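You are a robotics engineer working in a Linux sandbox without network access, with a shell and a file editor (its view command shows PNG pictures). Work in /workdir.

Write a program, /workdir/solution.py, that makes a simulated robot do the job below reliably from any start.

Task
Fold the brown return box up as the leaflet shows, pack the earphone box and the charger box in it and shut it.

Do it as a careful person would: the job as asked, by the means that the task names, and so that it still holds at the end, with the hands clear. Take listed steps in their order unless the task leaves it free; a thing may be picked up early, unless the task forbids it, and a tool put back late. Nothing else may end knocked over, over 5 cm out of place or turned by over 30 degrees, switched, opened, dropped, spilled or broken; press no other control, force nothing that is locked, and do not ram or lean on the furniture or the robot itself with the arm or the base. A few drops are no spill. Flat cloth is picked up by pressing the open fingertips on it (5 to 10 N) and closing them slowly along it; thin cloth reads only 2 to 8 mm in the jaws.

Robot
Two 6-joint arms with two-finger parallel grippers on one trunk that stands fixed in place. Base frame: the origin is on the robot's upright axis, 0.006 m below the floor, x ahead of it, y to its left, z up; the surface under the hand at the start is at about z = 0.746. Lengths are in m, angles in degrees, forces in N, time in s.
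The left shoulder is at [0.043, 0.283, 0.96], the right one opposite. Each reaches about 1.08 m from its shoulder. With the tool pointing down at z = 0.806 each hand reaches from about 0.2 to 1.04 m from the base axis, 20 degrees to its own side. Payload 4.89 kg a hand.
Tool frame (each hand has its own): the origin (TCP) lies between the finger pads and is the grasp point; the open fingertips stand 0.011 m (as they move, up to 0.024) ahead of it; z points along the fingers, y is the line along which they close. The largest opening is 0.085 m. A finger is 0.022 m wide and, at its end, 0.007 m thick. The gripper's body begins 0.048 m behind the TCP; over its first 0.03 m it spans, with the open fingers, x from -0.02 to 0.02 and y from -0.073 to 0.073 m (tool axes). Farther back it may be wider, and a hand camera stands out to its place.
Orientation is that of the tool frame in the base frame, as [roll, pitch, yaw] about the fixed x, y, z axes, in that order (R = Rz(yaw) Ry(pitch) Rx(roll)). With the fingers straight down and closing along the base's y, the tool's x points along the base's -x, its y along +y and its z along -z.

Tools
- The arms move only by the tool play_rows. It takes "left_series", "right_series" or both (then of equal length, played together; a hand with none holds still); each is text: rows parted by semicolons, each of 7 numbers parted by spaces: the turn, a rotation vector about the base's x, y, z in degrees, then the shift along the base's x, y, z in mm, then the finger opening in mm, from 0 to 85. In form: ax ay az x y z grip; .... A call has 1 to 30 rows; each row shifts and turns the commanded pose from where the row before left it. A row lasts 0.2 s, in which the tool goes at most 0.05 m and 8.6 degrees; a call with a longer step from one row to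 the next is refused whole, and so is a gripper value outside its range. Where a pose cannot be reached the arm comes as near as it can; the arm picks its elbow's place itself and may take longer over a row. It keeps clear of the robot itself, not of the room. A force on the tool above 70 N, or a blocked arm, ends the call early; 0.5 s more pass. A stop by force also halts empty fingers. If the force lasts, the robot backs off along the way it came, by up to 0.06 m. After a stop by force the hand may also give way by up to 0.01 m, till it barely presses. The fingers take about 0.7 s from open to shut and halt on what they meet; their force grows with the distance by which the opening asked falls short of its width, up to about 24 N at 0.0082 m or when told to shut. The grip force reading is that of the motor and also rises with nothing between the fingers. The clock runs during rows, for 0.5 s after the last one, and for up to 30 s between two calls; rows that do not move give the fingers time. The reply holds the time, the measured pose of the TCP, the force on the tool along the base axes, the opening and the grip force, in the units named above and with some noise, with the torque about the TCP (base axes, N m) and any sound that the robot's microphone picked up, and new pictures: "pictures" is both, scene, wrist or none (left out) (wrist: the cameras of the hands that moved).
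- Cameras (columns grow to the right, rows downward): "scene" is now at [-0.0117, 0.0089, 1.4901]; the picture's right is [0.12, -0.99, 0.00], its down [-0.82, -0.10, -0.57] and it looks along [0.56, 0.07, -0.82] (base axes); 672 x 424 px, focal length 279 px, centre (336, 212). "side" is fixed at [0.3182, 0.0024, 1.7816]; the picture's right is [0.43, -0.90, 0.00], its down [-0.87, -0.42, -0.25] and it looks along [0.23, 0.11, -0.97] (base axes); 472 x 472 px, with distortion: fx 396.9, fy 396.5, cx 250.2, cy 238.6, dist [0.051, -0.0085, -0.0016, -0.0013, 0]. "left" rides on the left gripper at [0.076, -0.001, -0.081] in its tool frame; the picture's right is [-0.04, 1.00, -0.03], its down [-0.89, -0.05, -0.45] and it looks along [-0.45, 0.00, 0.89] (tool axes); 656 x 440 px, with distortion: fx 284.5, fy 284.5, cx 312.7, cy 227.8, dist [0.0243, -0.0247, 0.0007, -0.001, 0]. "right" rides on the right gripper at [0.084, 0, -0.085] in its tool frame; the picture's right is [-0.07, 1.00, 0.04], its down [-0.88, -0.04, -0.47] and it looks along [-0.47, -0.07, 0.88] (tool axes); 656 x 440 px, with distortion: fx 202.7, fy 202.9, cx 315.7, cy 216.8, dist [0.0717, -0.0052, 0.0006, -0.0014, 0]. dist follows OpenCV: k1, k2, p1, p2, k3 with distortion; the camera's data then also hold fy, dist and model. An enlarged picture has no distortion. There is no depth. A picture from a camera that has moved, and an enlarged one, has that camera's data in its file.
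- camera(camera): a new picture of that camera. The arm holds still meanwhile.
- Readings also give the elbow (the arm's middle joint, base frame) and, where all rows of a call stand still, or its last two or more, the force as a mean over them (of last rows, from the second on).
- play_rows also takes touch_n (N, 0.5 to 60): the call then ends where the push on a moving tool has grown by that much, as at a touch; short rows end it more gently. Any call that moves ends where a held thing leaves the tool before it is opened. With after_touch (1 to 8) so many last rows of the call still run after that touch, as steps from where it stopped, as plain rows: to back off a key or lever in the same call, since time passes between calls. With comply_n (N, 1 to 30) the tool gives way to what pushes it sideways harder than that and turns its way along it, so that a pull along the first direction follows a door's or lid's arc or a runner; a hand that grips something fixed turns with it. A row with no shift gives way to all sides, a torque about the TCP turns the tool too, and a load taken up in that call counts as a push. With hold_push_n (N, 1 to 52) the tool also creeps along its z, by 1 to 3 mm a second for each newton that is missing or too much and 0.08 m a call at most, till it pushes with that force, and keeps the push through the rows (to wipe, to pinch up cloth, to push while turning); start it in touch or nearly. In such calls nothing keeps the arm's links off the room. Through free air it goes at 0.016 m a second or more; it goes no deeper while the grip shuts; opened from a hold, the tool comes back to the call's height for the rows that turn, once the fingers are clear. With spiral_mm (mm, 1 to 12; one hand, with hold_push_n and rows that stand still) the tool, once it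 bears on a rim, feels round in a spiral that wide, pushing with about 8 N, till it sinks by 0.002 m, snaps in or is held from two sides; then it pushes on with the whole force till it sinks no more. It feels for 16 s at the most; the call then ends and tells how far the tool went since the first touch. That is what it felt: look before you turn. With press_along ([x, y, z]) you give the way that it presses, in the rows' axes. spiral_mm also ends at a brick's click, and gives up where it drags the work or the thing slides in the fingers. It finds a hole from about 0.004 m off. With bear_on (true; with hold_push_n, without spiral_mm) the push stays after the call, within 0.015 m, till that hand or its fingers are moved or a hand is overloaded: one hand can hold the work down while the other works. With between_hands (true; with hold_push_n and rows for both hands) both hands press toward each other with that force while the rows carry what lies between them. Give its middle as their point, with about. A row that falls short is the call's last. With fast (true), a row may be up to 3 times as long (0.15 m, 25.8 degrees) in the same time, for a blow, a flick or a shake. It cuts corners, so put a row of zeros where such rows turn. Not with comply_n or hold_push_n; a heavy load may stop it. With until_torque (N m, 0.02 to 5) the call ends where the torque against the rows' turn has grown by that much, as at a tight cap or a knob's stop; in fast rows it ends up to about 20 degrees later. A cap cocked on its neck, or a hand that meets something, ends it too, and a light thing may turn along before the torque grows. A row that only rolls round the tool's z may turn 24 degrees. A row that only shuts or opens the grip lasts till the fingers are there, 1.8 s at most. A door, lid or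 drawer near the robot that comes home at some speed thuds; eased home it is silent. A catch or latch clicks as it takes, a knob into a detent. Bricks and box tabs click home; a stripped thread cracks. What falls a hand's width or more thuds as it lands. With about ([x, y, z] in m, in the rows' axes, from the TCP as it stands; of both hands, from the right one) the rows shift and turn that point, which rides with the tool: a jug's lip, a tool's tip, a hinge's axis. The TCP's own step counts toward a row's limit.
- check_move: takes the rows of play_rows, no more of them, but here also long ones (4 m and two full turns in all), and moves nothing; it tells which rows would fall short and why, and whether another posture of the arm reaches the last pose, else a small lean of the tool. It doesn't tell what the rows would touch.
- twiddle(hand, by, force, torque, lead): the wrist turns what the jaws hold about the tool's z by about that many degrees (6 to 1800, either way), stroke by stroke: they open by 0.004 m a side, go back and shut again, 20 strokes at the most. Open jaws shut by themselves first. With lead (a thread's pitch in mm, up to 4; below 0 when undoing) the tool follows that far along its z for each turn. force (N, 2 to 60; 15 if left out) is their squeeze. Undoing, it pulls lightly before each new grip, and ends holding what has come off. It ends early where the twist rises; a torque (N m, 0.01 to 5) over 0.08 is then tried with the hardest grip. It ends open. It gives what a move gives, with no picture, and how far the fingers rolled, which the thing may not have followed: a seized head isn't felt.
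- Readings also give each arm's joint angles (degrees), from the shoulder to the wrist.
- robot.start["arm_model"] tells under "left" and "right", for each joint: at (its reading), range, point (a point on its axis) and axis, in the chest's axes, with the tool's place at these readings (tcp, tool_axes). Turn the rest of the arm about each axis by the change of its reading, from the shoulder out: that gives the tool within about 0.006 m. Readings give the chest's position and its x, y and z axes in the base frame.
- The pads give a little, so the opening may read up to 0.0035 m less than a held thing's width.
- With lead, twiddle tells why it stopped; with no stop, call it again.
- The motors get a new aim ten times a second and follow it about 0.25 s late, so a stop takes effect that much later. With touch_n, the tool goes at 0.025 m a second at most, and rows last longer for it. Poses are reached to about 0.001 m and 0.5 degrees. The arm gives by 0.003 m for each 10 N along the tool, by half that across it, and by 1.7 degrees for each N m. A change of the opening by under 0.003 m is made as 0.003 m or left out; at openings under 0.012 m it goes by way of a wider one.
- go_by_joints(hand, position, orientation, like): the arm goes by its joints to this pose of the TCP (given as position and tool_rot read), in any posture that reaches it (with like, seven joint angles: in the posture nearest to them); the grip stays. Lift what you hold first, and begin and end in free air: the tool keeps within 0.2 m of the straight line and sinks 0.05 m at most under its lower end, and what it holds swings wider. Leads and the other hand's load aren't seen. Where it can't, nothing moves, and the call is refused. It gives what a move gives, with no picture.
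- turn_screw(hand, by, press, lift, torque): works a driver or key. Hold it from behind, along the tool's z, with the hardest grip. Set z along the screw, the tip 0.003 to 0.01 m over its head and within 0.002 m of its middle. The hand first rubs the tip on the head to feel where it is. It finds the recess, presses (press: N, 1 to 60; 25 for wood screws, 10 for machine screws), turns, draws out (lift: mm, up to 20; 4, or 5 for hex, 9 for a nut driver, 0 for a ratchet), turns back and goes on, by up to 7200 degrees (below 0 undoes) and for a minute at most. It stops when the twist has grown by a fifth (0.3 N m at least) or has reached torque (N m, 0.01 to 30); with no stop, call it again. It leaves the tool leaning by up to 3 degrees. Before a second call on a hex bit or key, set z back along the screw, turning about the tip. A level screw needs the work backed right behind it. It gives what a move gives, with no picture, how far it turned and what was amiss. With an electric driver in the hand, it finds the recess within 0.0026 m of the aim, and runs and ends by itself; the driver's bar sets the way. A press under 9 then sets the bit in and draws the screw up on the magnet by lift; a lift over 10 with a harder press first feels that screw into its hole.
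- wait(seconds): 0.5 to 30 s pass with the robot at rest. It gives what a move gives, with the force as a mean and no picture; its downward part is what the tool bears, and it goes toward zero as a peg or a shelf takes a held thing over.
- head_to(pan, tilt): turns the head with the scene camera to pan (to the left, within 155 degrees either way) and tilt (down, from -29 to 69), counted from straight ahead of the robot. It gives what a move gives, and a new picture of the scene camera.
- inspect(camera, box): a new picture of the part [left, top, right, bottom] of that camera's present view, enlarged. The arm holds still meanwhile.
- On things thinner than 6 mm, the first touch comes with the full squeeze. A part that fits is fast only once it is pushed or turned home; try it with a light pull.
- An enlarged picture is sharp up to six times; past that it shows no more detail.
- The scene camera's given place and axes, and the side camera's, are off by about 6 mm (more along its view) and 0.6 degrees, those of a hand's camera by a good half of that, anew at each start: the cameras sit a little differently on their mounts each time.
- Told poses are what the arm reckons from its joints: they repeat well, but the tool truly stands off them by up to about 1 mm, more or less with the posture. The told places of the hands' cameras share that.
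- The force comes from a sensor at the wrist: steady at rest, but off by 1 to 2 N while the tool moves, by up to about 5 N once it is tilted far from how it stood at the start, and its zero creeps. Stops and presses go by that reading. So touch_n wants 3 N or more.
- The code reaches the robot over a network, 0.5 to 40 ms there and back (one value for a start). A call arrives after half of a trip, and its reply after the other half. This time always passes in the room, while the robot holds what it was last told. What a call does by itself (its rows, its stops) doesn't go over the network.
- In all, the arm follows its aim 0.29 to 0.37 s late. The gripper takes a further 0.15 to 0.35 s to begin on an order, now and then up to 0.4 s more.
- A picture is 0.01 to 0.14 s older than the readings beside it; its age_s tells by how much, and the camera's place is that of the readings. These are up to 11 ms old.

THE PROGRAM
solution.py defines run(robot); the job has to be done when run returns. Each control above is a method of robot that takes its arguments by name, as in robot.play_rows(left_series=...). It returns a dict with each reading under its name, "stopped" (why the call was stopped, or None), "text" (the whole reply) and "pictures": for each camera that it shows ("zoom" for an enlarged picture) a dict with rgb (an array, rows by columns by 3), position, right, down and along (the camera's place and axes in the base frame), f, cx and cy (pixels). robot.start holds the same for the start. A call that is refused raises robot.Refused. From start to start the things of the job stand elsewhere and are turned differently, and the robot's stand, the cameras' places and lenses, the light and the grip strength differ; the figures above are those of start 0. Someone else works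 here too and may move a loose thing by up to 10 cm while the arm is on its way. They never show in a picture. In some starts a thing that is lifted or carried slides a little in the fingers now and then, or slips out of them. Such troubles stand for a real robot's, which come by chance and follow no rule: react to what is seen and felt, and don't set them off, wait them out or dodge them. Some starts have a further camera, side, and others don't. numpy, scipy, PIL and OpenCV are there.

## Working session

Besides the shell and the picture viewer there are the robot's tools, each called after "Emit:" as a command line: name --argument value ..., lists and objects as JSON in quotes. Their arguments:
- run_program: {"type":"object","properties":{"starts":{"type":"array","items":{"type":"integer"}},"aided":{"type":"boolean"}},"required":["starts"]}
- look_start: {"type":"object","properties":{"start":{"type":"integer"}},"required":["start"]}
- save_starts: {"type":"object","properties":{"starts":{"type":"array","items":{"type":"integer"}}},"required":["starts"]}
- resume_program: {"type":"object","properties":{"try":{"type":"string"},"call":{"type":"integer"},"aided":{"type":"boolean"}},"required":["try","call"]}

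Start 0 reads:
t: 0.0
left_position: [0.5973, 0.2182, 0.9911]
left_tool_rot: [-180.0, 0.0, 180.0]
left_force: [-0.1, 0.0, 0.2]
left_torque: [0.0, -0.01, 0.0]
left_grip_width: 0.0852
left_grip_force: 0.0
left_joint angles: [7.1, 12.6, 0.0, 98.6, 111.2, 90.0, 7.0]
left_elbow: [0.151, 0.4018, 1.3748]
right_position: [0.5202, -0.2074, 0.9977]
right_tool_rot: [-180.0, 0.1, -180.0]
right_force: [0.1, -0.3, 0.0]
right_torque: [0.04, 0.01, 0.0]
right_grip_width: 0.0852
right_grip_force: 0.1
right_joint angles: [9.5, 3.3, 0.0, 108.4, 111.8, 90.0, 9.5]
right_elbow: [0.0831, -0.409, 1.3839]
chest position: [-0.0003, -0.0, 0.96]
chest axes: [[1.0, -0.0001, 0.0], [0.0001, 1.0, 0.0], [0.0, 0.0, 1.0]]
head pan, tilt: [6.8, 55.6]
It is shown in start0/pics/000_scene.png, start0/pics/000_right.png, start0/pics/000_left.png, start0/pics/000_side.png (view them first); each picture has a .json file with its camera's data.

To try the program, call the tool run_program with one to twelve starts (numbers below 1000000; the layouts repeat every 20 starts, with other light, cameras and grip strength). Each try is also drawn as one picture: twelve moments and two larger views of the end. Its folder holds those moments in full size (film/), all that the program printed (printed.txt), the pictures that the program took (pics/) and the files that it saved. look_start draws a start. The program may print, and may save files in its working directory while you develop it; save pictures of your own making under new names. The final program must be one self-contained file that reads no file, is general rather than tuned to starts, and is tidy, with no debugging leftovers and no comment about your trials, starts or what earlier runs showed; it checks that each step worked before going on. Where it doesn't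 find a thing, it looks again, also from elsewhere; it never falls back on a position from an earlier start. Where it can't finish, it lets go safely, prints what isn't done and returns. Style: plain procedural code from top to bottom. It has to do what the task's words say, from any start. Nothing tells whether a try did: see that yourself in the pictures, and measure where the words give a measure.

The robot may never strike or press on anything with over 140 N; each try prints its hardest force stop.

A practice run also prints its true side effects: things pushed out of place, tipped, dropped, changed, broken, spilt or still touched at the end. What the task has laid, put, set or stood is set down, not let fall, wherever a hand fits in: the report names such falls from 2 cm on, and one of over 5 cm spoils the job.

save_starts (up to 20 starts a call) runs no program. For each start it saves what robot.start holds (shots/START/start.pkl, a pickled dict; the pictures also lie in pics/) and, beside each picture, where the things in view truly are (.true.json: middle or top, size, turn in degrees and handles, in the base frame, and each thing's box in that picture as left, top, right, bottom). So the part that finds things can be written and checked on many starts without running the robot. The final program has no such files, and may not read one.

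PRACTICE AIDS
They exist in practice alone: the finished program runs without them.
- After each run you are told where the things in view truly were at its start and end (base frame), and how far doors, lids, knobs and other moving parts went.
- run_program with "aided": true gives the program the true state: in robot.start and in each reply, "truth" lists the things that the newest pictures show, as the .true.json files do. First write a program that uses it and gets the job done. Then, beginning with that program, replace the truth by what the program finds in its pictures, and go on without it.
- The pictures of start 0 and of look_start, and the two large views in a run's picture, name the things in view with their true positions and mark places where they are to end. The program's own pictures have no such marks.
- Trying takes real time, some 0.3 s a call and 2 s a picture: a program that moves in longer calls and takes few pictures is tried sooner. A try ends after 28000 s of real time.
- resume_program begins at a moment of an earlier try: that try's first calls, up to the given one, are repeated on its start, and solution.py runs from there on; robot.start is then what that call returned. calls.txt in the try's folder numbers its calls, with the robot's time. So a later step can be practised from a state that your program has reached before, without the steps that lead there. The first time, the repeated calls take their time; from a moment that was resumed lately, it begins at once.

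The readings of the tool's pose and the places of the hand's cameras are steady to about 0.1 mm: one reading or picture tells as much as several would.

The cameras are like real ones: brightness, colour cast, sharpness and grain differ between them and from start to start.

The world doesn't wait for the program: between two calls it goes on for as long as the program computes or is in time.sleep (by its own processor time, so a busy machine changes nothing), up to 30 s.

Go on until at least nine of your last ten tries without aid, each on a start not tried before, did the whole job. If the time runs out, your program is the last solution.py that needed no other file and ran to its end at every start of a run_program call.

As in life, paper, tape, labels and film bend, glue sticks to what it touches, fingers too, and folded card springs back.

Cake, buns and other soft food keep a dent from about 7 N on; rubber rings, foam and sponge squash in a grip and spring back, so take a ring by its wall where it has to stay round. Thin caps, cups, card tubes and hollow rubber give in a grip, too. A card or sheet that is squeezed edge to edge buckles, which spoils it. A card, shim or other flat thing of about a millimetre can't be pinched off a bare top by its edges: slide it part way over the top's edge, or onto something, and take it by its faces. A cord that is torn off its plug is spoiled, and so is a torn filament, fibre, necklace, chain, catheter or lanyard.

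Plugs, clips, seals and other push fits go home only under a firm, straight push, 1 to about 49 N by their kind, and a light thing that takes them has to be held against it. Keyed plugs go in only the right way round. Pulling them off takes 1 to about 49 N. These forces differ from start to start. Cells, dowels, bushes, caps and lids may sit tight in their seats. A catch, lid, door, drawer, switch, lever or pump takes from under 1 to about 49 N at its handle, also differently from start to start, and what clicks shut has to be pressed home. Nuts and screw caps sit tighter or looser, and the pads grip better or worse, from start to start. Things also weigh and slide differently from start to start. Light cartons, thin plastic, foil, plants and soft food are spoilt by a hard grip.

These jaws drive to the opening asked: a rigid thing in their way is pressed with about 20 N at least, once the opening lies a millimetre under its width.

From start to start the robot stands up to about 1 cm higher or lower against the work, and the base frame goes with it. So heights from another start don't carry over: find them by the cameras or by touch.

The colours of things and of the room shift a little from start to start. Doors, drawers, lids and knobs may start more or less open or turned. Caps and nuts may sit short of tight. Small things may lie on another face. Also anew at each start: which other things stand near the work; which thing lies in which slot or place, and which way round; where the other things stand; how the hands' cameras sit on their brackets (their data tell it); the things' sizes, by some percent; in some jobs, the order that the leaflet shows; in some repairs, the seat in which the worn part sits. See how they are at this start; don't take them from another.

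```bash
cd /workdir; ls -laR . | head -50; cat start0/pics/*.json; nproc; python3 -c "import cv2, scipy, numpy; print(cv2.__version__, scipy.__version__, numpy.__version__)"
```

```text
.:
total 16
drwxr-xr-x  4 agent agent 4096 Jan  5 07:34 .
drwxr-xr-x 22 root  root  4096 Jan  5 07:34 ..
drwxr-xr-x  2 agent agent 4096 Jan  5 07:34 pics
drwxr-xr-x  3 agent agent 4096 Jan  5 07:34 start0

./pics:
total 8
drwxr-xr-x 2 agent agent 4096 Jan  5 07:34 .
drwxr-xr-x 4 agent agent 4096 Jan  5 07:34 ..

./start0:
total 12
drwxr-xr-x 3 agent agent 4096 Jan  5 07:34 .
drwxr-xr-x 4 agent agent 4096 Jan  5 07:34 ..
drwxr-xr-x 2 agent agent 4096 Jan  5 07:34 pics

./start0/pics:
total 1616
drwxr-xr-x 2 agent agent   4096 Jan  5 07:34 .
drwxr-xr-x 3 agent agent   4096 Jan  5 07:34 ..
-rw-r--r-- 1 agent agent    274 Jan  1  1970 000_left.json
-rw-r--r-- 1 agent agent 397916 Jan  1  1970 000_left.png
-rw-r--r-- 1 agent agent    278 Jan  1  1970 000_right.json
-rw-r--r-- 1 agent agent 434798 Jan  1  1970 000_right.png
-rw-r--r-- 1 agent agent    199 Jan  1  1970 000_scene.json
-rw-r--r-- 1 agent agent 439062 Jan  1  1970 000_scene.png
-rw-r--r-- 1 agent agent    277 Jan  1  1970 000_side.json
-rw-r--r-- 1 agent agent 347630 Jan  1  1970 000_side.png
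{"position": [0.5217, 0.216, 1.0726], "right": [0.0414, 0.9988, 0.0265], "down": [0.8926, -0.0488, 0.4482], "along": [0.4489, 0.005, -0.8935], "f": 284.5, "cx": 312.7, "cy": 227.8, "fy": 284.5, "dist": [0.0243, -0.0247, 0.0007, -0.001, 0], "model": "radial", "age_s": 0.029}{"position": [0.4365, -0.2073, 1.0827], "right": [0.0683, 0.9969, -0.0381], "down": [0.8788, -0.0421, 0.4753], "along": [0.4722, -0.066, -0.879], "f": 202.7, "cx": 315.7, "cy": 216.8, "fy": 202.9, "dist": [0.0717, -0.0052, 0.0006, -0.0014, 0], "model": "radial", "age_s": 0.026}{"position": [-0.0117, 0.0089, 1.4901], "right": [0.1191, -0.9929, 0.0], "down": [-0.8189, -0.0982, -0.5654], "along": [0.5614, 0.0673, -0.8248], "f": 279.0, "cx": 336.0, "cy": 212.0, "age_s": 0.018}{"position": [0.3182, 0.0024, 1.7816], "right": [0.4307, -0.9025, 0.0], "down": [-0.8729, -0.4166, -0.2539], "along": [0.2291, 0.1094, -0.9672], "f": 396.9, "cx": 250.2, "cy": 238.6, "fy": 396.5, "dist": [0.051, -0.0085, -0.0016, -0.0013, 0], "model": "radial", "age_s": 0.032}2
4.12.0 1.16.1 2.3.5
```

View /workdir/start0/pics/000_scene.png

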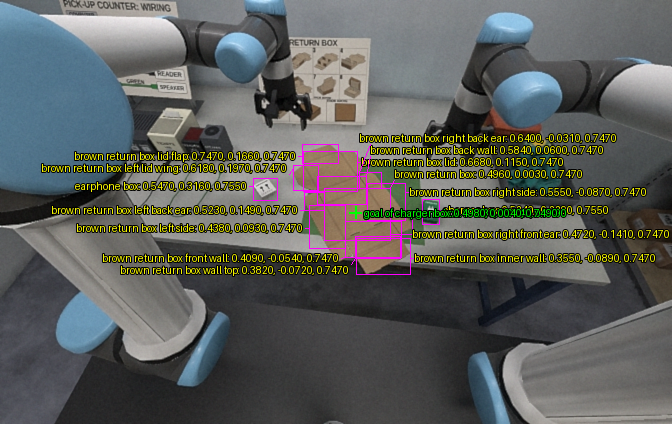

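View /workdir/start0/pics/000_right.png

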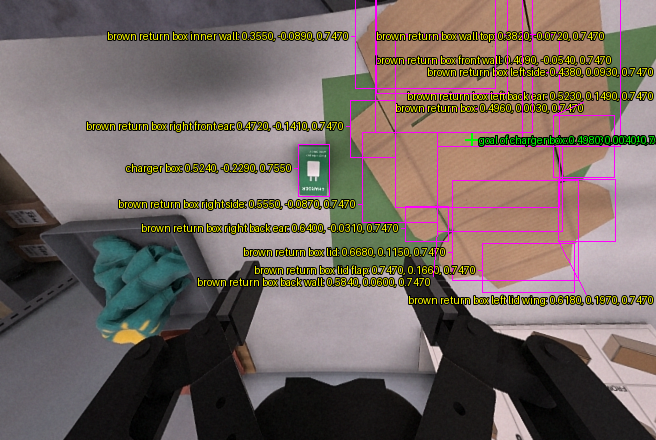

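View /workdir/start0/pics/000_left.png

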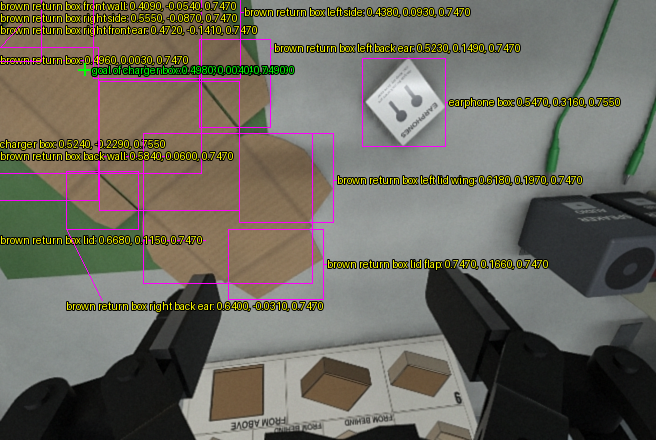

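View /workdir/start0/pics/000_side.png

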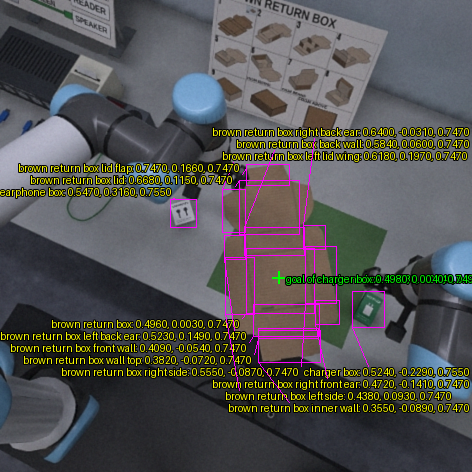

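Emit:
save_starts --starts '[0,1,2,3,4,5,6,7,8,9,10,11,12,13,14,15,16,17,18,19]'

```text
shots/0: start.pkl, pics/000_scene.true.json, pics/000_right.true.json, pics/000_left.true.json, pics/000_side.true.json
shots/1: start.pkl, pics/000_scene.true.json, pics/000_right.true.json, pics/000_left.true.json, pics/000_side.true.json
shots/2: start.pkl, pics/000_scene.true.json, pics/000_right.true.json, pics/000_left.true.json, pics/000_side.true.json
shots/3: start.pkl, pics/000_scene.true.json, pics/000_right.true.json, pics/000_left.true.json, pics/000_side.true.json
shots/4: start.pkl, pics/000_scene.true.json, pics/000_right.true.json, pics/000_left.true.json, pics/000_side.true.json
shots/5: start.pkl, pics/000_scene.true.json, pics/000_right.true.json, pics/000_left.true.json, pics/000_side.true.json
shots/6: start.pkl, pics/000_scene.true.json, pics/000_right.true.json, pics/000_left.true.json, pics/000_side.true.json
shots/7: start.pkl, pics/000_scene.true.json, pics/000_right.true.json, pics/000_left.true.json, pics/000_side.true.json
shots/8: start.pkl, pics/000_scene.true.json, pics/000_right.true.json, pics/000_left.true.json, pics/000_side.true.json
shots/9: start.pkl, pics/000_scene.true.json, pics/000_right.true.json, pics/000_left.true.json, pics/000_side.true.json
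shots/10: start.pkl, pics/000_scene.true.json, pics/000_right.true.json, pics/000_left.true.json, pics/000_side.true.json
shots/11: start.pkl, pics/000_scene.true.json, pics/000_right.true.json, pics/000_left.true.json, pics/000_side.true.json
shots/12: start.pkl, pics/000_scene.true.json, pics/000_right.true.json, pics/000_left.true.json, pics/000_side.true.json
shots/13: start.pkl, pics/000_scene.true.json, pics/000_right.true.json, pics/000_left.true.json, pics/000_side.true.json
shots/14: start.pkl, pics/000_scene.true.json, pics/000_right.true.json, pics/000_left.true.json, pics/000_side.true.json
shots/15: start.pkl, pics/000_scene.true.json, pics/000_right.true.json, pics/000_left.true.json, pics/000_side.true.json
shots/16: start.pkl, pics/000_scene.true.json, pics/000_right.true.json, pics/000_left.true.json, pics/000_side.true.json
shots/17: start.pkl, pics/000_scene.true.json, pics/000_right.true.json, pics/000_left.true.json, pics/000_side.true.json
shots/18: start.pkl, pics/000_scene.true.json, pics/000_right.true.json, pics/000_left.true.json, pics/000_side.true.json
shots/19: start.pkl, pics/000_scene.true.json, pics/000_right.true.json, pics/000_left.true.json, pics/000_side.true.json
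```

```bash
cd /workdir; ls shots/0 shots/0/pics; cat shots/0/pics/*scene.true.json
```

```text
shots/0:
pics
start.pkl

shots/0/pics:
000_left.json
000_left.png
000_left.true.json
000_right.json
000_right.png
000_right.true.json
000_scene.json
000_scene.png
000_scene.true.json
000_side.json
000_side.png
000_side.true.json
{"time_s": 0.0, "things": [{"name": "brown return box", "centre": [0.496, 0.003, 0.747], "size": [0.157, 0.151, 0.003], "yaw": -57.0, "tilt": 0, "foot_top_z": [0.746, 0.749], "box": [324, 188, 390, 240]}, {"name": "earphone box", "centre": [0.547, 0.316, 0.755], "size": [0.054, 0.062, 0.019], "yaw": -47.0, "tilt": 0, "foot_top_z": [0.746, 0.765], "box": [253, 178, 277, 200]}, {"name": "brown return box inside", "top": [0.498, 0.004, 0.749], "size": [0.13, 0.114], "yaw": -57.0}, {"name": "charger box", "centre": [0.524, -0.229, 0.755], "size": [0.046, 0.078, 0.019], "yaw": -95.0, "tilt": 0, "foot_top_z": [0.746, 0.765], "box": [422, 199, 439, 224]}, {"name": "brown return box left lid wing", "centre": [0.618, 0.197, 0.747], "handles": [[0.619, 0.22, 0.747]], "moves": "turns", "axis": [0.84, 0.55, 0.0], "pivot": [0.627, 0.177, 0.747], "now": 0.0, "shut_open": [90.0, 0.0], "box": [293, 165, 318, 190]}, {"name": "brown return box right front ear", "centre": [0.472, -0.141, 0.747], "handles": [[0.452, -0.148, 0.747]], "moves": "turns", "axis": [-0.55, 0.84, 0.0], "pivot": [0.495, -0.127, 0.747], "now": -0.0, "shut_open": [90.0, 0.0], "box": [390, 214, 412, 234]}, {"name": "brown return box left back ear", "centre": [0.523, 0.149, 0.747], "handles": [[0.549, 0.151, 0.747]], "moves": "turns", "axis": [0.55, -0.84, 0.0], "pivot": [0.498, 0.134, 0.747], "now": 0.0, "shut_open": [90.0, 0.0], "box": [304, 192, 324, 210]}, {"name": "brown return box lid", "centre":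 [0.668, 0.115, 0.747], "moves": "turns", "axis": [0.55, -0.84, 0.0], "pivot": [0.608, 0.076, 0.747], "now": 0.0, "shut_open": [90.0, 0.0], "box": [303, 151, 357, 191]}, {"name": "brown return box right side", "centre": [0.555, -0.087, 0.747], "moves": "turns", "axis": [-0.84, -0.55, 0.0], "pivot": [0.539, -0.062, 0.747], "now": -0.0, "shut_open": [90.0, 0.0], "box": [367, 183, 405, 220]}, {"name": "brown return box lid flap", "centre": [0.747, 0.166, 0.747], "handles": [[0.761, 0.176, 0.747]], "moves": "turns", "axis": [0.55, -0.84, 0.0], "pivot": [0.726, 0.153, 0.747], "now": 0.0, "shut_open": [90.0, 0.0], "box": [302, 144, 338, 163]}, {"name": "brown return box back wall", "centre": [0.584, 0.06, 0.747], "moves": "turns", "axis": [0.55, -0.84, 0.0], "pivot": [0.56, 0.045, 0.747], "now": -0.0, "shut_open": [90.0, 0.0], "box": [317, 176, 366, 204]}, {"name": "brown return box front wall", "centre": [0.409, -0.054, 0.747], "moves": "turns", "axis": [-0.55, 0.84, 0.0], "pivot": [0.433, -0.038, 0.747], "now": -0.0, "shut_open": [90.0, 0.0], "box": [345, 221, 401, 257]}, {"name": "brown return box wall top", "centre": [0.382, -0.072, 0.747], "moves": "turns", "axis": [-0.55, 0.84, 0.0], "pivot": [0.385, -0.07, 0.747], "now": -0.0, "shut_open": [90.0, 0.0], "box": [355, 236, 400, 258]}, {"name": "brown return box left side", "centre": [0.438, 0.093, 0.747], "moves": "turns", "axis": [0.84, 0.55, 0.0], "pivot": [0.454, 0.069, 0.747], "now": -0.0, "shut_open": [90.0, 0.0], "box": [309, 205, 345, 248]}, {"name": "brown return box inner wall", "centre": [0.355, -0.089, 0.747], "handles": [[0.338, -0.1, 0.747]], "moves": "turns", "axis": [-0.55, 0.84, 0.0], "pivot": [0.379, -0.073, 0.747], "now": -0.0, "shut_open": [90.0, 0.0], "box": [356, 238, 410, 274]}, {"name": "brown return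 box right back ear", "centre": [0.64, -0.031, 0.747], "handles": [[0.656, -0.015, 0.747]], "moves": "turns", "axis": [0.55, -0.84, 0.0], "pivot": [0.616, -0.048, 0.747], "now": 0.0, "shut_open": [90.0, 0.0], "box": [359, 172, 381, 188]}]}
```

```bash
cd /workdir; mkdir -p dev tmp; cat > dev/ov.py <<'E'
import json,glob,pickle,numpy as np,cv2
for s in range(20):
    T={}
    for f in glob.glob(f'shots/{s}/pics/*.true.json'):
        for t in json.load(open(f))['things']: T[t['name']]=t
    st=pickle.load(open(f'shots/{s}/start.pkl','rb'))
    b=T['brown return box']
    print(s,list(st['pictures']),b['centre'],b['size'],b['yaw'],'E',T['earphone box']['centre'],T['earphone box']['size'],T['earphone box']['yaw'],'C',T['charger box']['centre'],T['charger box']['size'],T['charger box']['yaw'],len(T))
st=pickle.load(open(f'shots/0/start.pkl','rb'))
for k,v in st.items():
    if k!='pictures': print(k,':',v)
print({k:v for k,v in st['pictures']['left'].items() if k!='rgb'})
ims=[pickle.load(open(f'shots/{s}/start.pkl','rb'))['pictures']['scene']['rgb'] for s in range(20)]
for j in range(2):
    rows=[np.hstack(ims[j*9+i*3:j*9+i*3+3]) for i in range(3)]
    cv2.imwrite(f'tmp/ov{j}.png',np.vstack(rows)[:,:,::-1])
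T={}
for f in glob.glob(f'shots/0/pics/*.true.json'):
    for t in json.load(open(f))['things']: T[t['name']]=t
for k,v in T.items(): print(v)
E
python3 dev/ov.py
```

```text
0 ['scene', 'right', 'left', 'side'] [0.496, 0.003, 0.747] [0.157, 0.151, 0.003] -57.0 E [0.547, 0.316, 0.755] [0.054, 0.062, 0.019] -47.0 C [0.524, -0.229, 0.755] [0.046, 0.078, 0.019] -95.0 16
1 ['scene', 'right', 'left', 'side'] [0.53, 0.007, 0.747] [0.185, 0.145, 0.003] -106.0 E [0.427, 0.237, 0.755] [0.054, 0.062, 0.018] 152.0 C [0.506, -0.242, 0.755] [0.047, 0.079, 0.018] 137.0 16
2 ['scene', 'right', 'left', 'side'] [0.54, 0.098, 0.746] [0.184, 0.146, 0.003] -101.0 E [0.625, 0.422, 0.754] [0.055, 0.063, 0.019] 65.0 C [0.619, -0.115, 0.754] [0.044, 0.075, 0.019] 178.0 15
3 ['scene', 'right', 'left', 'side'] [0.443, -0.049, 0.746] [0.186, 0.156, 0.003] -118.0 E [0.479, 0.231, 0.753] [0.058, 0.066, 0.017] 74.0 C [0.388, -0.266, 0.754] [0.049, 0.083, 0.019] 51.0 16
4 ['scene', 'right', 'left', 'side'] [0.575, 0.032, 0.748] [0.19, 0.141, 0.003] -81.0 E [0.455, 0.371, 0.755] [0.053, 0.061, 0.018] -97.0 C [0.57, -0.204, 0.756] [0.043, 0.072, 0.019] -42.0 16
5 ['scene', 'right', 'left', 'side'] [0.469, -0.073, 0.742] [0.178, 0.146, 0.003] -87.0 E [0.548, 0.208, 0.75] [0.052, 0.059, 0.019] -99.0 C [0.449, -0.266, 0.749] [0.047, 0.079, 0.017] -137.0 16
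6 ['scene', 'right', 'left', 'side'] [0.487, 0.116, 0.737] [0.166, 0.149, 0.003] -68.0 E [0.498, 0.411, 0.745] [0.052, 0.06, 0.017] 150.0 C [0.513, -0.137, 0.745] [0.043, 0.073, 0.019] 127.0 16
7 ['scene', 'right', 'left', 'side'] [0.466, -0.011, 0.738] [0.161, 0.139, 0.003] -86.0 E [0.401, 0.253, 0.745] [0.058, 0.066, 0.017] -80.0 C [0.525, -0.25, 0.745] [0.044, 0.074, 0.018] 172.0 16
8 ['scene', 'right', 'left', 'side'] [0.469, 0.06, 0.737] [0.177, 0.157, 0.003] -125.0 E [0.514, 0.327, 0.745] [0.055, 0.063, 0.018] -156.0 C [0.463, -0.217, 0.744] [0.048, 0.081, 0.017] 28.0 16
9 ['scene', 'right', 'left', 'side'] [0.483, -0.076, 0.739] [0.181, 0.141, 0.003] -116.0 E [0.348, 0.297, 0.747] [0.052, 0.059, 0.019] -93.0 C [0.462, -0.283, 0.746] [0.049, 0.082, 0.018] 43.0 16
10 ['scene', 'right', 'left', 'side'] [0.516, -0.032, 0.735] [0.166, 0.154, 0.003] -73.0 E [0.599, 0.225, 0.743] [0.053, 0.061, 0.019] -140.0 C [0.493, -0.287, 0.743] [0.044, 0.075, 0.018] -42.0 15
11 ['scene', 'right', 'left', 'side'] [0.531, -0.046, 0.74] [0.168, 0.145, 0.003] -117.0 E [0.518, 0.257, 0.747] [0.054, 0.062, 0.018] 129.0 C [0.464, -0.262, 0.747] [0.046, 0.077, 0.017] -83.0 16
12 ['scene', 'right', 'left', 'side'] [0.515, -0.064, 0.748] [0.184, 0.146, 0.003] -111.0 E [0.517, 0.189, 0.756] [0.053, 0.061, 0.018] 156.0 C [0.485, -0.284, 0.756] [0.049, 0.083, 0.018] 75.0 16
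13 ['scene', 'right', 'left', 'side'] [0.506, -0.038, 0.736] [0.173, 0.136, 0.003] -58.0 E [0.486, 0.266, 0.743] [0.058, 0.066, 0.018] -81.0 C [0.474, -0.281, 0.742] [0.048, 0.082, 0.017] 30.0 16
14 ['scene', 'right', 'left', 'side'] [0.482, 0.05, 0.74] [0.163, 0.156, 0.003] -109.0 E [0.433, 0.421, 0.748] [0.055, 0.063, 0.019] -8.0 C [0.332, -0.132, 0.747] [0.049, 0.083, 0.017] -148.0 16
15 ['scene', 'right', 'left', 'side'] [0.517, 0.0, 0.734] [0.168, 0.154, 0.003] -94.0 E [0.442, 0.23, 0.741] [0.054, 0.062, 0.018] 141.0 C [0.526, -0.217, 0.741] [0.043, 0.073, 0.019] 137.0 16
16 ['scene', 'right', 'left', 'side'] [0.576, -0.028, 0.749] [0.191, 0.149, 0.003] -115.0 E [0.627, 0.32, 0.756] [0.051, 0.058, 0.019] -129.0 C [0.498, -0.251, 0.757] [0.045, 0.076, 0.019] 2.0 16
17 ['scene', 'right', 'left', 'side'] [0.506, -0.069, 0.751] [0.188, 0.146, 0.003] -124.0 E [0.501, 0.235, 0.759] [0.051, 0.059, 0.019] 0.0 C [0.399, -0.236, 0.759] [0.043, 0.073, 0.019] -144.0 16
18 ['scene', 'right', 'left', 'side'] [0.557, 0.036, 0.74] [0.173, 0.133, 0.003] -58.0 E [0.496, 0.302, 0.748] [0.054, 0.062, 0.019] -109.0 C [0.539, -0.194, 0.748] [0.049, 0.084, 0.018] -35.0 15
19 ['scene', 'right', 'left', 'side'] [0.48, -0.02, 0.739] [0.163, 0.156, 0.003] -102.0 E [0.492, 0.275, 0.747] [0.058, 0.067, 0.019] 111.0 C [0.413, -0.307, 0.746] [0.045, 0.076, 0.017] -137.0 16
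stopped : None
text : t: 0.0
left_position: [0.5973, 0.2182, 0.9911]
left_tool_rot: [-180.0, 0.0, 180.0]
left_force: [-0.1, 0.0, 0.2]
left_torque: [0.0, -0.01, 0.0]
left_grip_width: 0.0852
left_grip_force: 0.0
left_joint angles: [7.1, 12.6, 0.0, 98.6, 111.2, 90.0, 7.0]
left_elbow: [0.151, 0.4018, 1.3748]
right_position: [0.5202, -0.2074, 0.9977]
right_tool_rot: [-180.0, 0.1, -180.0]
right_force: [0.1, -0.3, 0.0]
right_torque: [0.04, 0.01, 0.0]
right_grip_width: 0.0852
right_grip_force: 0.1
right_joint angles: [9.5, 3.3, 0.0, 108.4, 111.8, 90.0, 9.5]
right_elbow: [0.0831, -0.409, 1.3839]
chest position: [-0.0003, -0.0, 0.96]
chest axes: [[1.0, -0.0001, 0.0], [0.0001, 1.0, 0.0], [0.0, 0.0, 1.0]]
head pan, tilt: [6.8, 55.6]
t : 0.0
left_position : [0.5973, 0.2182, 0.9911]
left_tool_rot : [-180.0, 0.0, 180.0]
left_force : [-0.1, 0.0, 0.2]
left_torque : [0.0, -0.01, 0.0]
left_grip_width : 0.0852
left_grip_force : 0.0
left_joint angles : [7.1, 12.6, 0.0, 98.6, 111.2, 90.0, 7.0]
left_elbow : [0.151, 0.4018, 1.3748]
right_position : [0.5202, -0.2074, 0.9977]
right_tool_rot : [-180.0, 0.1, -180.0]
right_force : [0.1, -0.3, 0.0]
right_torque : [0.04, 0.01, 0.0]
right_grip_width : 0.0852
right_grip_force : 0.1
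right_joint angles : [9.5, 3.3, 0.0, 108.4, 111.8, 90.0, 9.5]
right_elbow : [0.0831, -0.409, 1.3839]
chest position : [-0.0003, -0.0, 0.96]
chest axes : [[1.0, -0.0001, 0.0], [0.0001, 1.0, 0.0], [0.0, 0.0, 1.0]]
head pan, tilt : [6.8, 55.6]
arm_model : {'left': {'at': [7.08, 12.56, 0.01, 98.63, 111.18, 89.99, 7.04], 'range': [[-170.0, 170.0], [-95.0, 112.0], [0.0, 0.0], [2.0, 164.0], [-66.0, 273.0], [-170.0, 170.0], [-175.0, 175.0]], 'point': [[0.06, 0.42, 0.0], [0.043, 0.2831, 0.0], [0.043, 0.2831, 0.0], [0.1508, 0.4017, 0.4148], [0.5135, 0.3566, 0.2731], [0.4979, 0.2306, 0.2731], [0.5971, 0.2182, 0.1731]], 'axis': [[0.0, 0.0, -1.0], [0.1233, 0.9924, 0.0], [0.0, 0.0, 0.0], [0.1233, 0.9924, 0.0], [-0.1233, -0.9924, 0.0], [0.9924, -0.1233, -0.0002], [0.0002, 0.0001, 1.0]], 'slides': [False, False, False, False, False, False, False], 'tcp': [0.5971, 0.2182, 0.0311], 'tool_axes': [[-1.0, 0.0007, 0.0002], [0.0007, 1.0, -0.0001], [-0.0002, -0.0001, -1.0]]}, 'right': {'at': [9.47, 3.32, 0.0, 108.37, 111.76, 90.0, 9.48], 'range': [[-170.0, 170.0], [-95.0, 112.0], [0.0, 0.0], [2.0, 164.0], [-66.0, 273.0], [-170.0, 170.0], [-175.0, 175.0]], 'point': [[0.06, -0.42, 0.0], [0.0373, -0.2839, 0.0], [0.0373, -0.2839, 0.0], [0.0832, -0.409, 0.4243], [0.4424, -0.3491, 0.2794], [0.4215, -0.2238, 0.2794], [0.5203, -0.2073, 0.1795]], 'axis': [[0.0, 0.0, 1.0], [-0.1646, 0.9864, 0.0], [0.0, 0.0, 0.0], [-0.1646, 0.9864, 0.0], [0.1646, -0.9864, 0.0], [-0.9864, -0.1646, -0.0011], [0.0011, 0.0001, -1.0]], 'slides': [False, False, False, False, False, False, False], 'tcp': [0.5204, -0.2073, 0.0375], 'tool_axes': [[-1.0, 0.0001, -0.0011], [0.0001, 1.0, 0.0001], [0.0011, 0.0001, -1.0]]}}
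{'position': array([0.5217, 0.216 , 1.0726]), 'right': array([0.0414, 0.9988, 0.0265]), 'down': array([ 0.8926, -0.0488,  0.4482]), 'along': array([ 0.4489,  0.005 , -0.8935]), 'f': 284.5, 'cx': 312.7, 'cy': 227.8, 'fy': 284.5, 'dist': array([ 0.0243, -0.0247,  0.0007, -0.001 ,  0.    ]), 'model': 'radial', 'age_s': 0.029}
{'name': 'brown return box', 'centre': [0.496, 0.003, 0.747], 'size': [0.157, 0.151, 0.003], 'yaw': -57.0, 'tilt': 0, 'foot_top_z': [0.746, 0.749], 'box': [-33, -48, 201, 173]}
{'name': 'earphone box', 'centre': [0.547, 0.316, 0.755], 'size': [0.054, 0.062, 0.019], 'yaw': -47.0, 'tilt': 0, 'foot_top_z': [0.746, 0.765], 'box': [362, 58, 445, 146]}
{'name': 'brown return box inside', 'top': [0.498, 0.004, 0.749], 'size': [0.13, 0.114], 'yaw': -57.0}
{'name': 'charger box', 'centre': [0.524, -0.229, 0.755], 'size': [0.046, 0.078, 0.019], 'yaw': -95.0, 'tilt': 0, 'foot_top_z': [0.746, 0.765], 'box': [-73, 136, -66, 152]}
{'name': 'brown return box left lid wing', 'centre': [0.618, 0.197, 0.747], 'handles': [[0.619, 0.22, 0.747]], 'moves': 'turns', 'axis': [0.84, 0.55, 0.0], 'pivot': [0.627, 0.177, 0.747], 'now': 0.0, 'shut_open': [90.0, 0.0], 'box': [239, 133, 333, 222]}
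{'name': 'brown return box right front ear', 'centre': [0.472, -0.141, 0.747], 'handles': [[0.452, -0.148, 0.747]], 'moves': 'turns', 'axis': [-0.55, 0.84, 0.0], 'pivot': [0.495, -0.127, 0.747], 'now': -0.0, 'shut_open': [90.0, 0.0], 'box': [-67, 11, -16, 96]}
{'name': 'brown return box left back ear', 'centre': [0.523, 0.149, 0.747], 'handles': [[0.549, 0.151, 0.747]], 'moves': 'turns', 'axis': [0.55, -0.84, 0.0], 'pivot': [0.498, 0.134, 0.747], 'now': 0.0, 'shut_open': [90.0, 0.0], 'box': [199, 39, 270, 127]}
{'name': 'brown return box lid', 'centre': [0.668, 0.115, 0.747], 'moves': 'turns', 'axis': [0.55, -0.84, 0.0], 'pivot': [0.608, 0.076, 0.747], 'now': 0.0, 'shut_open': [90.0, 0.0], 'box': [143, 133, 312, 283]}
{'name': 'brown return box right side', 'centre': [0.555, -0.087, 0.747], 'moves': 'turns', 'axis': [-0.84, -0.55, 0.0], 'pivot': [0.539, -0.062, 0.747], 'now': -0.0, 'shut_open': [90.0, 0.0], 'box': [-55, 47, 98, 200]}
{'name': 'brown return box lid flap', 'centre': [0.747, 0.166, 0.747], 'handles': [[0.761, 0.176, 0.747]], 'moves': 'turns', 'axis': [0.55, -0.84, 0.0], 'pivot': [0.726, 0.153, 0.747], 'now': 0.0, 'shut_open': [90.0, 0.0], 'box': [228, 229, 323, 299]}
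{'name': 'brown return box back wall', 'centre': [0.584, 0.06, 0.747], 'moves': 'turns', 'axis': [0.55, -0.84, 0.0], 'pivot': [0.56, 0.045, 0.747], 'now': -0.0, 'shut_open': [90.0, 0.0], 'box': [99, 81, 239, 210]}
{'name': 'brown return box front wall', 'centre': [0.409, -0.054, 0.747], 'moves': 'turns', 'axis': [-0.55, 0.84, 0.0], 'pivot': [0.433, -0.038, 0.747], 'now': -0.0, 'shut_open': [90.0, 0.0], 'box': [-60, -36, 41, 61]}
{'name': 'brown return box wall top', 'centre': [0.382, -0.072, 0.747], 'moves': 'turns', 'axis': [-0.55, 0.84, 0.0], 'pivot': [0.385, -0.07, 0.747], 'now': -0.0, 'shut_open': [90.0, 0.0]}
{'name': 'brown return box left side', 'centre': [0.438, 0.093, 0.747], 'moves': 'turns', 'axis': [0.84, 0.55, 0.0], 'pivot': [0.454, 0.069, 0.747], 'now': -0.0, 'shut_open': [90.0, 0.0], 'box': [93, -48, 240, 78]}
{'name': 'brown return box inner wall', 'centre': [0.355, -0.089, 0.747], 'handles': [[0.338, -0.1, 0.747]], 'moves': 'turns', 'axis': [-0.55, 0.84, 0.0], 'pivot': [0.379, -0.073, 0.747], 'now': -0.0, 'shut_open': [90.0, 0.0]}
{'name': 'brown return box right back ear', 'centre': [0.64, -0.031, 0.747], 'handles': [[0.656, -0.015, 0.747]], 'moves': 'turns', 'axis': [0.55, -0.84, 0.0], 'pivot': [0.616, -0.048, 0.747], 'now': 0.0, 'shut_open': [90.0, 0.0], 'box': [66, 171, 138, 229]}
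```

View /workdir/tmp/ov0.png

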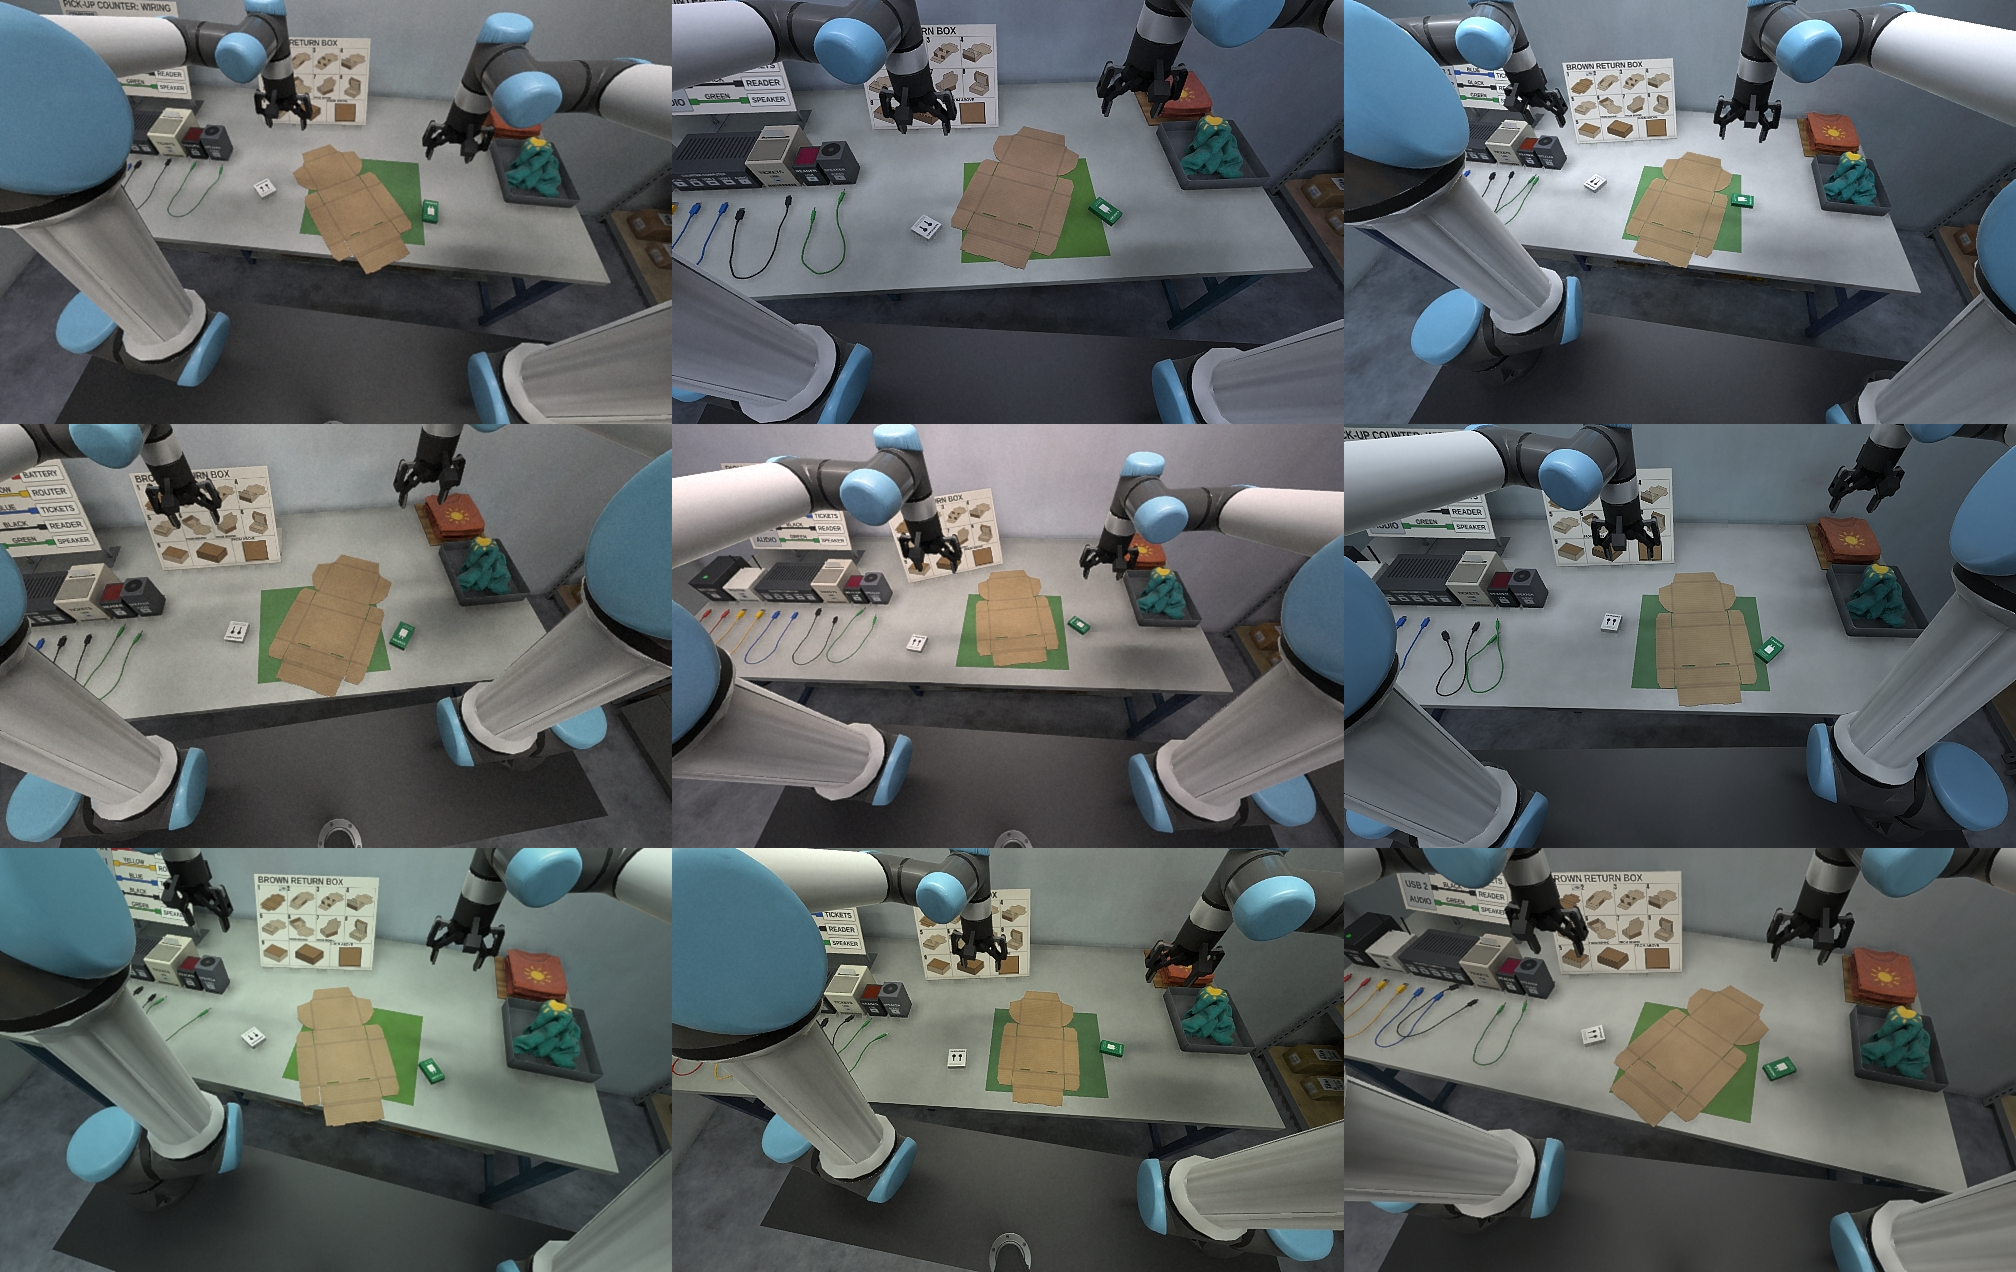

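```bash
cd /workdir; cat > solution.py <<'E'
import numpy as np, pickle
def run(robot):
    print([m for m in dir(robot) if not m.startswith('_')])
    r=robot.inspect(camera='scene', box=[245,20,385,125])
    print(r['text']); print({k:(v if k!='rgb' else v.shape) for k,v in r['pictures']['zoom'].items()})
    r=robot.inspect(camera='scene', box=[252,33,320,78])
    r=robot.inspect(camera='scene', box=[312,33,380,78])
    r=robot.inspect(camera='scene', box=[252,62,320,107])
    r=robot.inspect(camera='scene', box=[312,62,380,107])
    r=robot.inspect(camera='scene', box=[252,85,380,125])
    r=robot.inspect(camera='scene', box=[270,130,430,290])
    r=robot.camera(camera='side')
    print(robot.start['truth'])
E
```

```text
(no output)
```

Emit:
run_program --starts '[6]' --aided true

```text
start 6: the program ran to its end; ended at 0 s after 8 calls; force stops 0; side effects: none; picture: runs/002_start6/film.png
truly, at the start (base frame, m): brown return box middle [0.487, 0.116, 0.737], turned -68.0 degrees; earphone box middle [0.498, 0.411, 0.745], turned 150.0 degrees; brown return box inside top [0.489, 0.116, 0.739], turned -68.0 degrees; charger box middle [0.513, -0.137, 0.745], turned 127.0 degrees; brown return box right side middle [0.529, 0.012, 0.737], turned to -0.0 degrees (shut 90.0, open 0.0); brown return box right back ear middle [0.622, 0.05, 0.737], turned to 0.0 degrees (shut 90.0, open 0.0); green plug middle [0.562, 0.616, 0.741], turned -116.0 degrees; brown return box right front ear middle [0.437, -0.026, 0.737], turned to -0.0 degrees (shut 90.0, open 0.0); brown return box right lid wing middle [0.715, 0.099, 0.737], turned to 0.0 degrees (shut 90.0, open 0.0); brown return box left lid wing middle [0.639, 0.286, 0.737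], turned to 0.0 degrees (shut 90.0, open 0.0); brown return box left back ear middle [0.538, 0.257, 0.737], turned to 0.0 degrees (shut 90.0, open 0.0); brown return box back wall middle [0.583, 0.154, 0.737], turned to -0.0 degrees (shut 90.0, open 0.0); brown return box front wall middle [0.391, 0.077, 0.737], turned to -0.0 degrees (shut 90.0, open 0.0); green lead middle [0.447, 0.73, 0.738]; brown return box wall top middle [0.361, 0.065, 0.737], turned to -0.0 degrees (shut 90.0, open 0.0); brown return box lid middle [0.674, 0.191, 0.737], turned to 0.0 degrees (shut 90.0, open 0.0)
truly, at the end (base frame, m): brown return box middle [0.487, 0.116, 0.737], turned -68.0 degrees; earphone box middle [0.498, 0.411, 0.745], turned 150.0 degrees; brown return box inside top [0.489, 0.116, 0.739], turned -68.0 degrees; charger box middle [0.513, -0.137, 0.745], turned 127.0 degrees; brown return box right side middle [0.529, 0.012, 0.737], turned to -0.0 degrees (shut 90.0, open 0.0); brown return box right back ear middle [0.622, 0.05, 0.737], turned to 0.0 degrees (shut 90.0, open 0.0); green plug middle [0.562, 0.616, 0.741], turned -116.0 degrees; brown return box right front ear middle [0.437, -0.026, 0.737], turned to -0.0 degrees (shut 90.0, open 0.0); brown return box right lid wing middle [0.715, 0.099, 0.737], turned to 0.0 degrees (shut 90.0, open 0.0); brown return box left lid wing middle [0.639, 0.286, 0.737], turned to 0.0 degrees (shut 90.0, open 0.0); brown return box left back ear middle [0.538, 0.257, 0.737], turned to 0.0 degrees (shut 90.0, open 0.0); brown return box back wall middle [0.583, 0.154, 0.737], turned to -0.0 degrees (shut 90.0, open 0.0); brown return box front wall middle [0.391, 0.077, 0.737], turned to -0.0 degrees (shut 90.0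, open 0.0); green lead middle [0.447, 0.73, 0.738]; brown return box wall top middle [0.361, 0.065, 0.737], turned to -0.0 degrees (shut 90.0, open 0.0); brown return box lid middle [0.674, 0.191, 0.737], turned to 0.0 degrees (shut 90.0, open 0.0)
truly, parts that move: brown return box right side turns from 90 (shut) to 0 (open) degrees: -0 at the start, -0 to -0 on the way, -0 at the end; brown return box right back ear turns from 90 (shut) to 0 (open) degrees: 0 at the start, 0 to 0 on the way, 0 at the end; brown return box right front ear turns from 90 (shut) to 0 (open) degrees: -0 at the start, -0 to -0 on the way, -0 at the end; brown return box right lid wing turns from 90 (shut) to 0 (open) degrees: 0 at the start, 0 to 0 on the way, 0 at the end; brown return box left lid wing turns from 90 (shut) to 0 (open) degrees: 0 at the start, 0 to 0 on the way, 0 at the end; brown return box left back ear turns from 90 (shut) to 0 (open) degrees: 0 at the start, 0 to 0 on the way, 0 at the end; brown return box back wall turns from 90 (shut) to 0 (open) degrees: -0 at the start, -0 to -0 on the way, -0 at the end; brown return box front wall turns from 90 (shut) to 0 (open) degrees: -0 at the start, -0 to -0 on the way, -0 at the end
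'size': [0.043, 0.073, 0.019], 'yaw': 127.0, 'tilt': 0, 'foot_top_z': [0.736, 0.755]}, {'name': 'brown return box right side', 'centre': [0.529, 0.012, 0.737], 'moves': 'turns', 'axis': [-0.93, -0.38, 0.0], 'pivot': [0.518, 0.038, 0.737], 'now': -0.0, 'shut_open': [90.0, 0.0]}, {'name': 'brown return box right back ear', 'centre': [0.622, 0.05, 0.737], 'handles': [[0.642, 0.063, 0.737]], 'moves': 'turns', 'axis': [0.38, -0.93, 0.0], 'pivot': [0.596, 0.038, 0.737], 'now': 0.0, 'shut_open': [90.0, 0.0]}, {'name': 'green plug', 'centre': [0.562, 0.616, 0.741], 'size': [0.01, 0.01, 0.052], 'yaw': -116.0, 'tilt': 90, 'foot_top_z': [0.736, 0.746]}, {'name': 'brown return box right front ear', 'centre': [0.437, -0.026, 0.737], 'handles': [[0.415, -0.03, 0.737]], 'moves': 'turns', 'axis': [-0.38, 0.93, 0.0], 'pivot': [0.463, -0.016, 0.737], 'now': -0.0, 'shut_open': [90.0, 0.0]}, {'name': 'brown return box right lid wing', 'centre': [0.715, 0.099, 0.737], 'handles': [[0.734, 0.087, 0.737]], 'moves': 'turns', 'axis': [-0.93, -0.38, 0.0], 'pivot': [0.703, 0.118, 0.737], 'now': 0.0, 'shut_open': [90.0, 0.0]}, {'name': 'brown return box left lid wing', 'centre': [0.639, 0.286, 0.737], 'handles': [[0.644, 0.308, 0.737]], 'moves': 'turns', 'axis': [0.93, 0.38, 0.0], 'pivot': [0.644, 0.264, 0.737], 'now': 0.0, 'shut_open': [90.0, 0.0]}, {'name': 'brown return box left back ear', 'centre': [0.538, 0.257, 0.737], 'handles': [[0.564, 0.254, 0.737]], 'moves': 'turns', 'axis': [0.38, -0.93, 0.0], 'pivot': [0.511, 0.247, 0.737], 'now': 0.0, 'shut_open': [90.0, 0.0]}, {'name': 'brown return box back wall', 'centre': [0.583, 0.154, 0.737], 'moves': 'turns', 'axis': [0.38, -0.93, 0.0], 'pivot': [0.556, 0.144, 0.737], 'now': -0.0, 'shut_open': [90.0, 0.0]}, {'name': 'brown return box front wall',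 'centre': [0.391, 0.077, 0.737], 'moves': 'turns', 'axis': [-0.38, 0.93, 0.0], 'pivot': [0.418, 0.087, 0.737], 'now': -0.0, 'shut_open': [90.0, 0.0]}, {'name': 'green lead', 'centre': [0.447, 0.73, 0.738], 'corners': [[0.379, 0.705, 0.738], [0.54, 0.626, 0.741], [0.551, 0.8, 0.741], [0.384, 0.776, 0.738]], 'top_z': 0.741}, {'name': 'brown return box wall top', 'centre': [0.361, 0.065, 0.737], 'moves': 'turns', 'axis': [-0.38, 0.93, 0.0], 'pivot': [0.365, 0.066, 0.737], 'now': -0.0, 'shut_open': [90.0, 0.0]}, {'name': 'brown return box lid', 'centre': [0.674, 0.191, 0.737], 'moves': 'turns', 'axis': [0.38, -0.93, 0.0], 'pivot': [0.609, 0.165, 0.737], 'now': 0.0, 'shut_open': [90.0, 0.0]}]
```

```bash
cd /workdir; ls -R runs/002_start6; head -c 1500 runs/002_start6/printed.txt; cat runs/002_start6/calls.txt
```

```text
runs/002_start6:
calls.txt
film
film.png
pics
printed.txt
solution.py

runs/002_start6/film:
00_0s.png
01_0s.png
02_0s.png
03_0s.png
04_0s.png
05_0s.png
06_0s.png
07_0s.png
08_0s.png
09_0s.png
10_0s.png
11_0s.png

runs/002_start6/pics:
000_left.json
000_left.png
000_right.json
000_right.png
000_scene.json
000_scene.png
000_side.json
000_side.png
001_zoom.json
001_zoom.png
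002_zoom.json
002_zoom.png
003_zoom.json
003_zoom.png
004_zoom.json
004_zoom.png
005_zoom.json
005_zoom.png
006_zoom.json
006_zoom.png
007_zoom.json
007_zoom.png
008_side.json
008_side.png
['Refused', 'start']
4.04 times; it has an f, cx and cy of its own
{'position': array([-0.0145,  0.0193,  1.4892]), 'right': array([ 0.2619, -0.9651,  0.    ]), 'down': array([-0.8026, -0.2178, -0.5554]), 'along': array([ 0.536 ,  0.1454, -0.8316]), 'f': 1215.1, 'cx': 420.8, 'cy': 775.3, 'age_s': 0.032, 'rgb': (424, 672, 3)}
[{'name': 'brown return box', 'centre': [0.487, 0.116, 0.737], 'size': [0.166, 0.149, 0.003], 'yaw': -68.0, 'tilt': 0, 'foot_top_z': [0.736, 0.739]}, {'name': 'earphone box', 'centre': [0.498, 0.411, 0.745], 'size': [0.052, 0.06, 0.017], 'yaw': 150.0, 'tilt': 0, 'foot_top_z': [0.736, 0.753]}, {'name': 'brown return box inside', 'top': [0.489, 0.116, 0.739], 'size': [0.14, 0.112], 'yaw': -68.0}, {'name': 'charger box', 'centre': [0.513, -0.137, 0.745], 'size': [0.043, 0.073, 0.019], 'yaw': 127.0, 'tilt': 0, 'foot_top_z': [0.736, 0.755]}, {'name': 'brown return box right side', 'centre': [0.529, 0.012, 0.737], 'moves': 'turns', 'axis': [-0.93, -0.38, 0.0], 'pivot': [0.518, 0.038, 0.737], 'now': -0.0, 'shut_open': [90.0, 0.0]}, {'name': 'brown return box right back ear', 'centre': [0.622, 0.05, 0.737], 'handles': [[0.642, 0.063, 0.737]], 'moves': 'turns', 'axis': [0.38, -0.93, 0.0], 'pivot': [0.596, 0.038, 0.737], 'now': 0.0, 'shut_open': [90.0, 0.0]}, {'name': 'green plug', 'centre': [0.562, 0.616, 0.741], 'size': [0.01, 0.01, 0.052], 'yaw': -116.0, 'tilt': 90, 'foot_top_z': [0.736, 0.746]}, {'name': 'brown return box right front ear', 'centre': [0.437, -0.1 0.1 s inspect
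2 0.1 s inspect
3 0.1 s inspect
4 0.1 s inspect
5 0.1 s inspect
6 0.2 s inspect
7 0.2 s inspect
8 0.2 s camera
```

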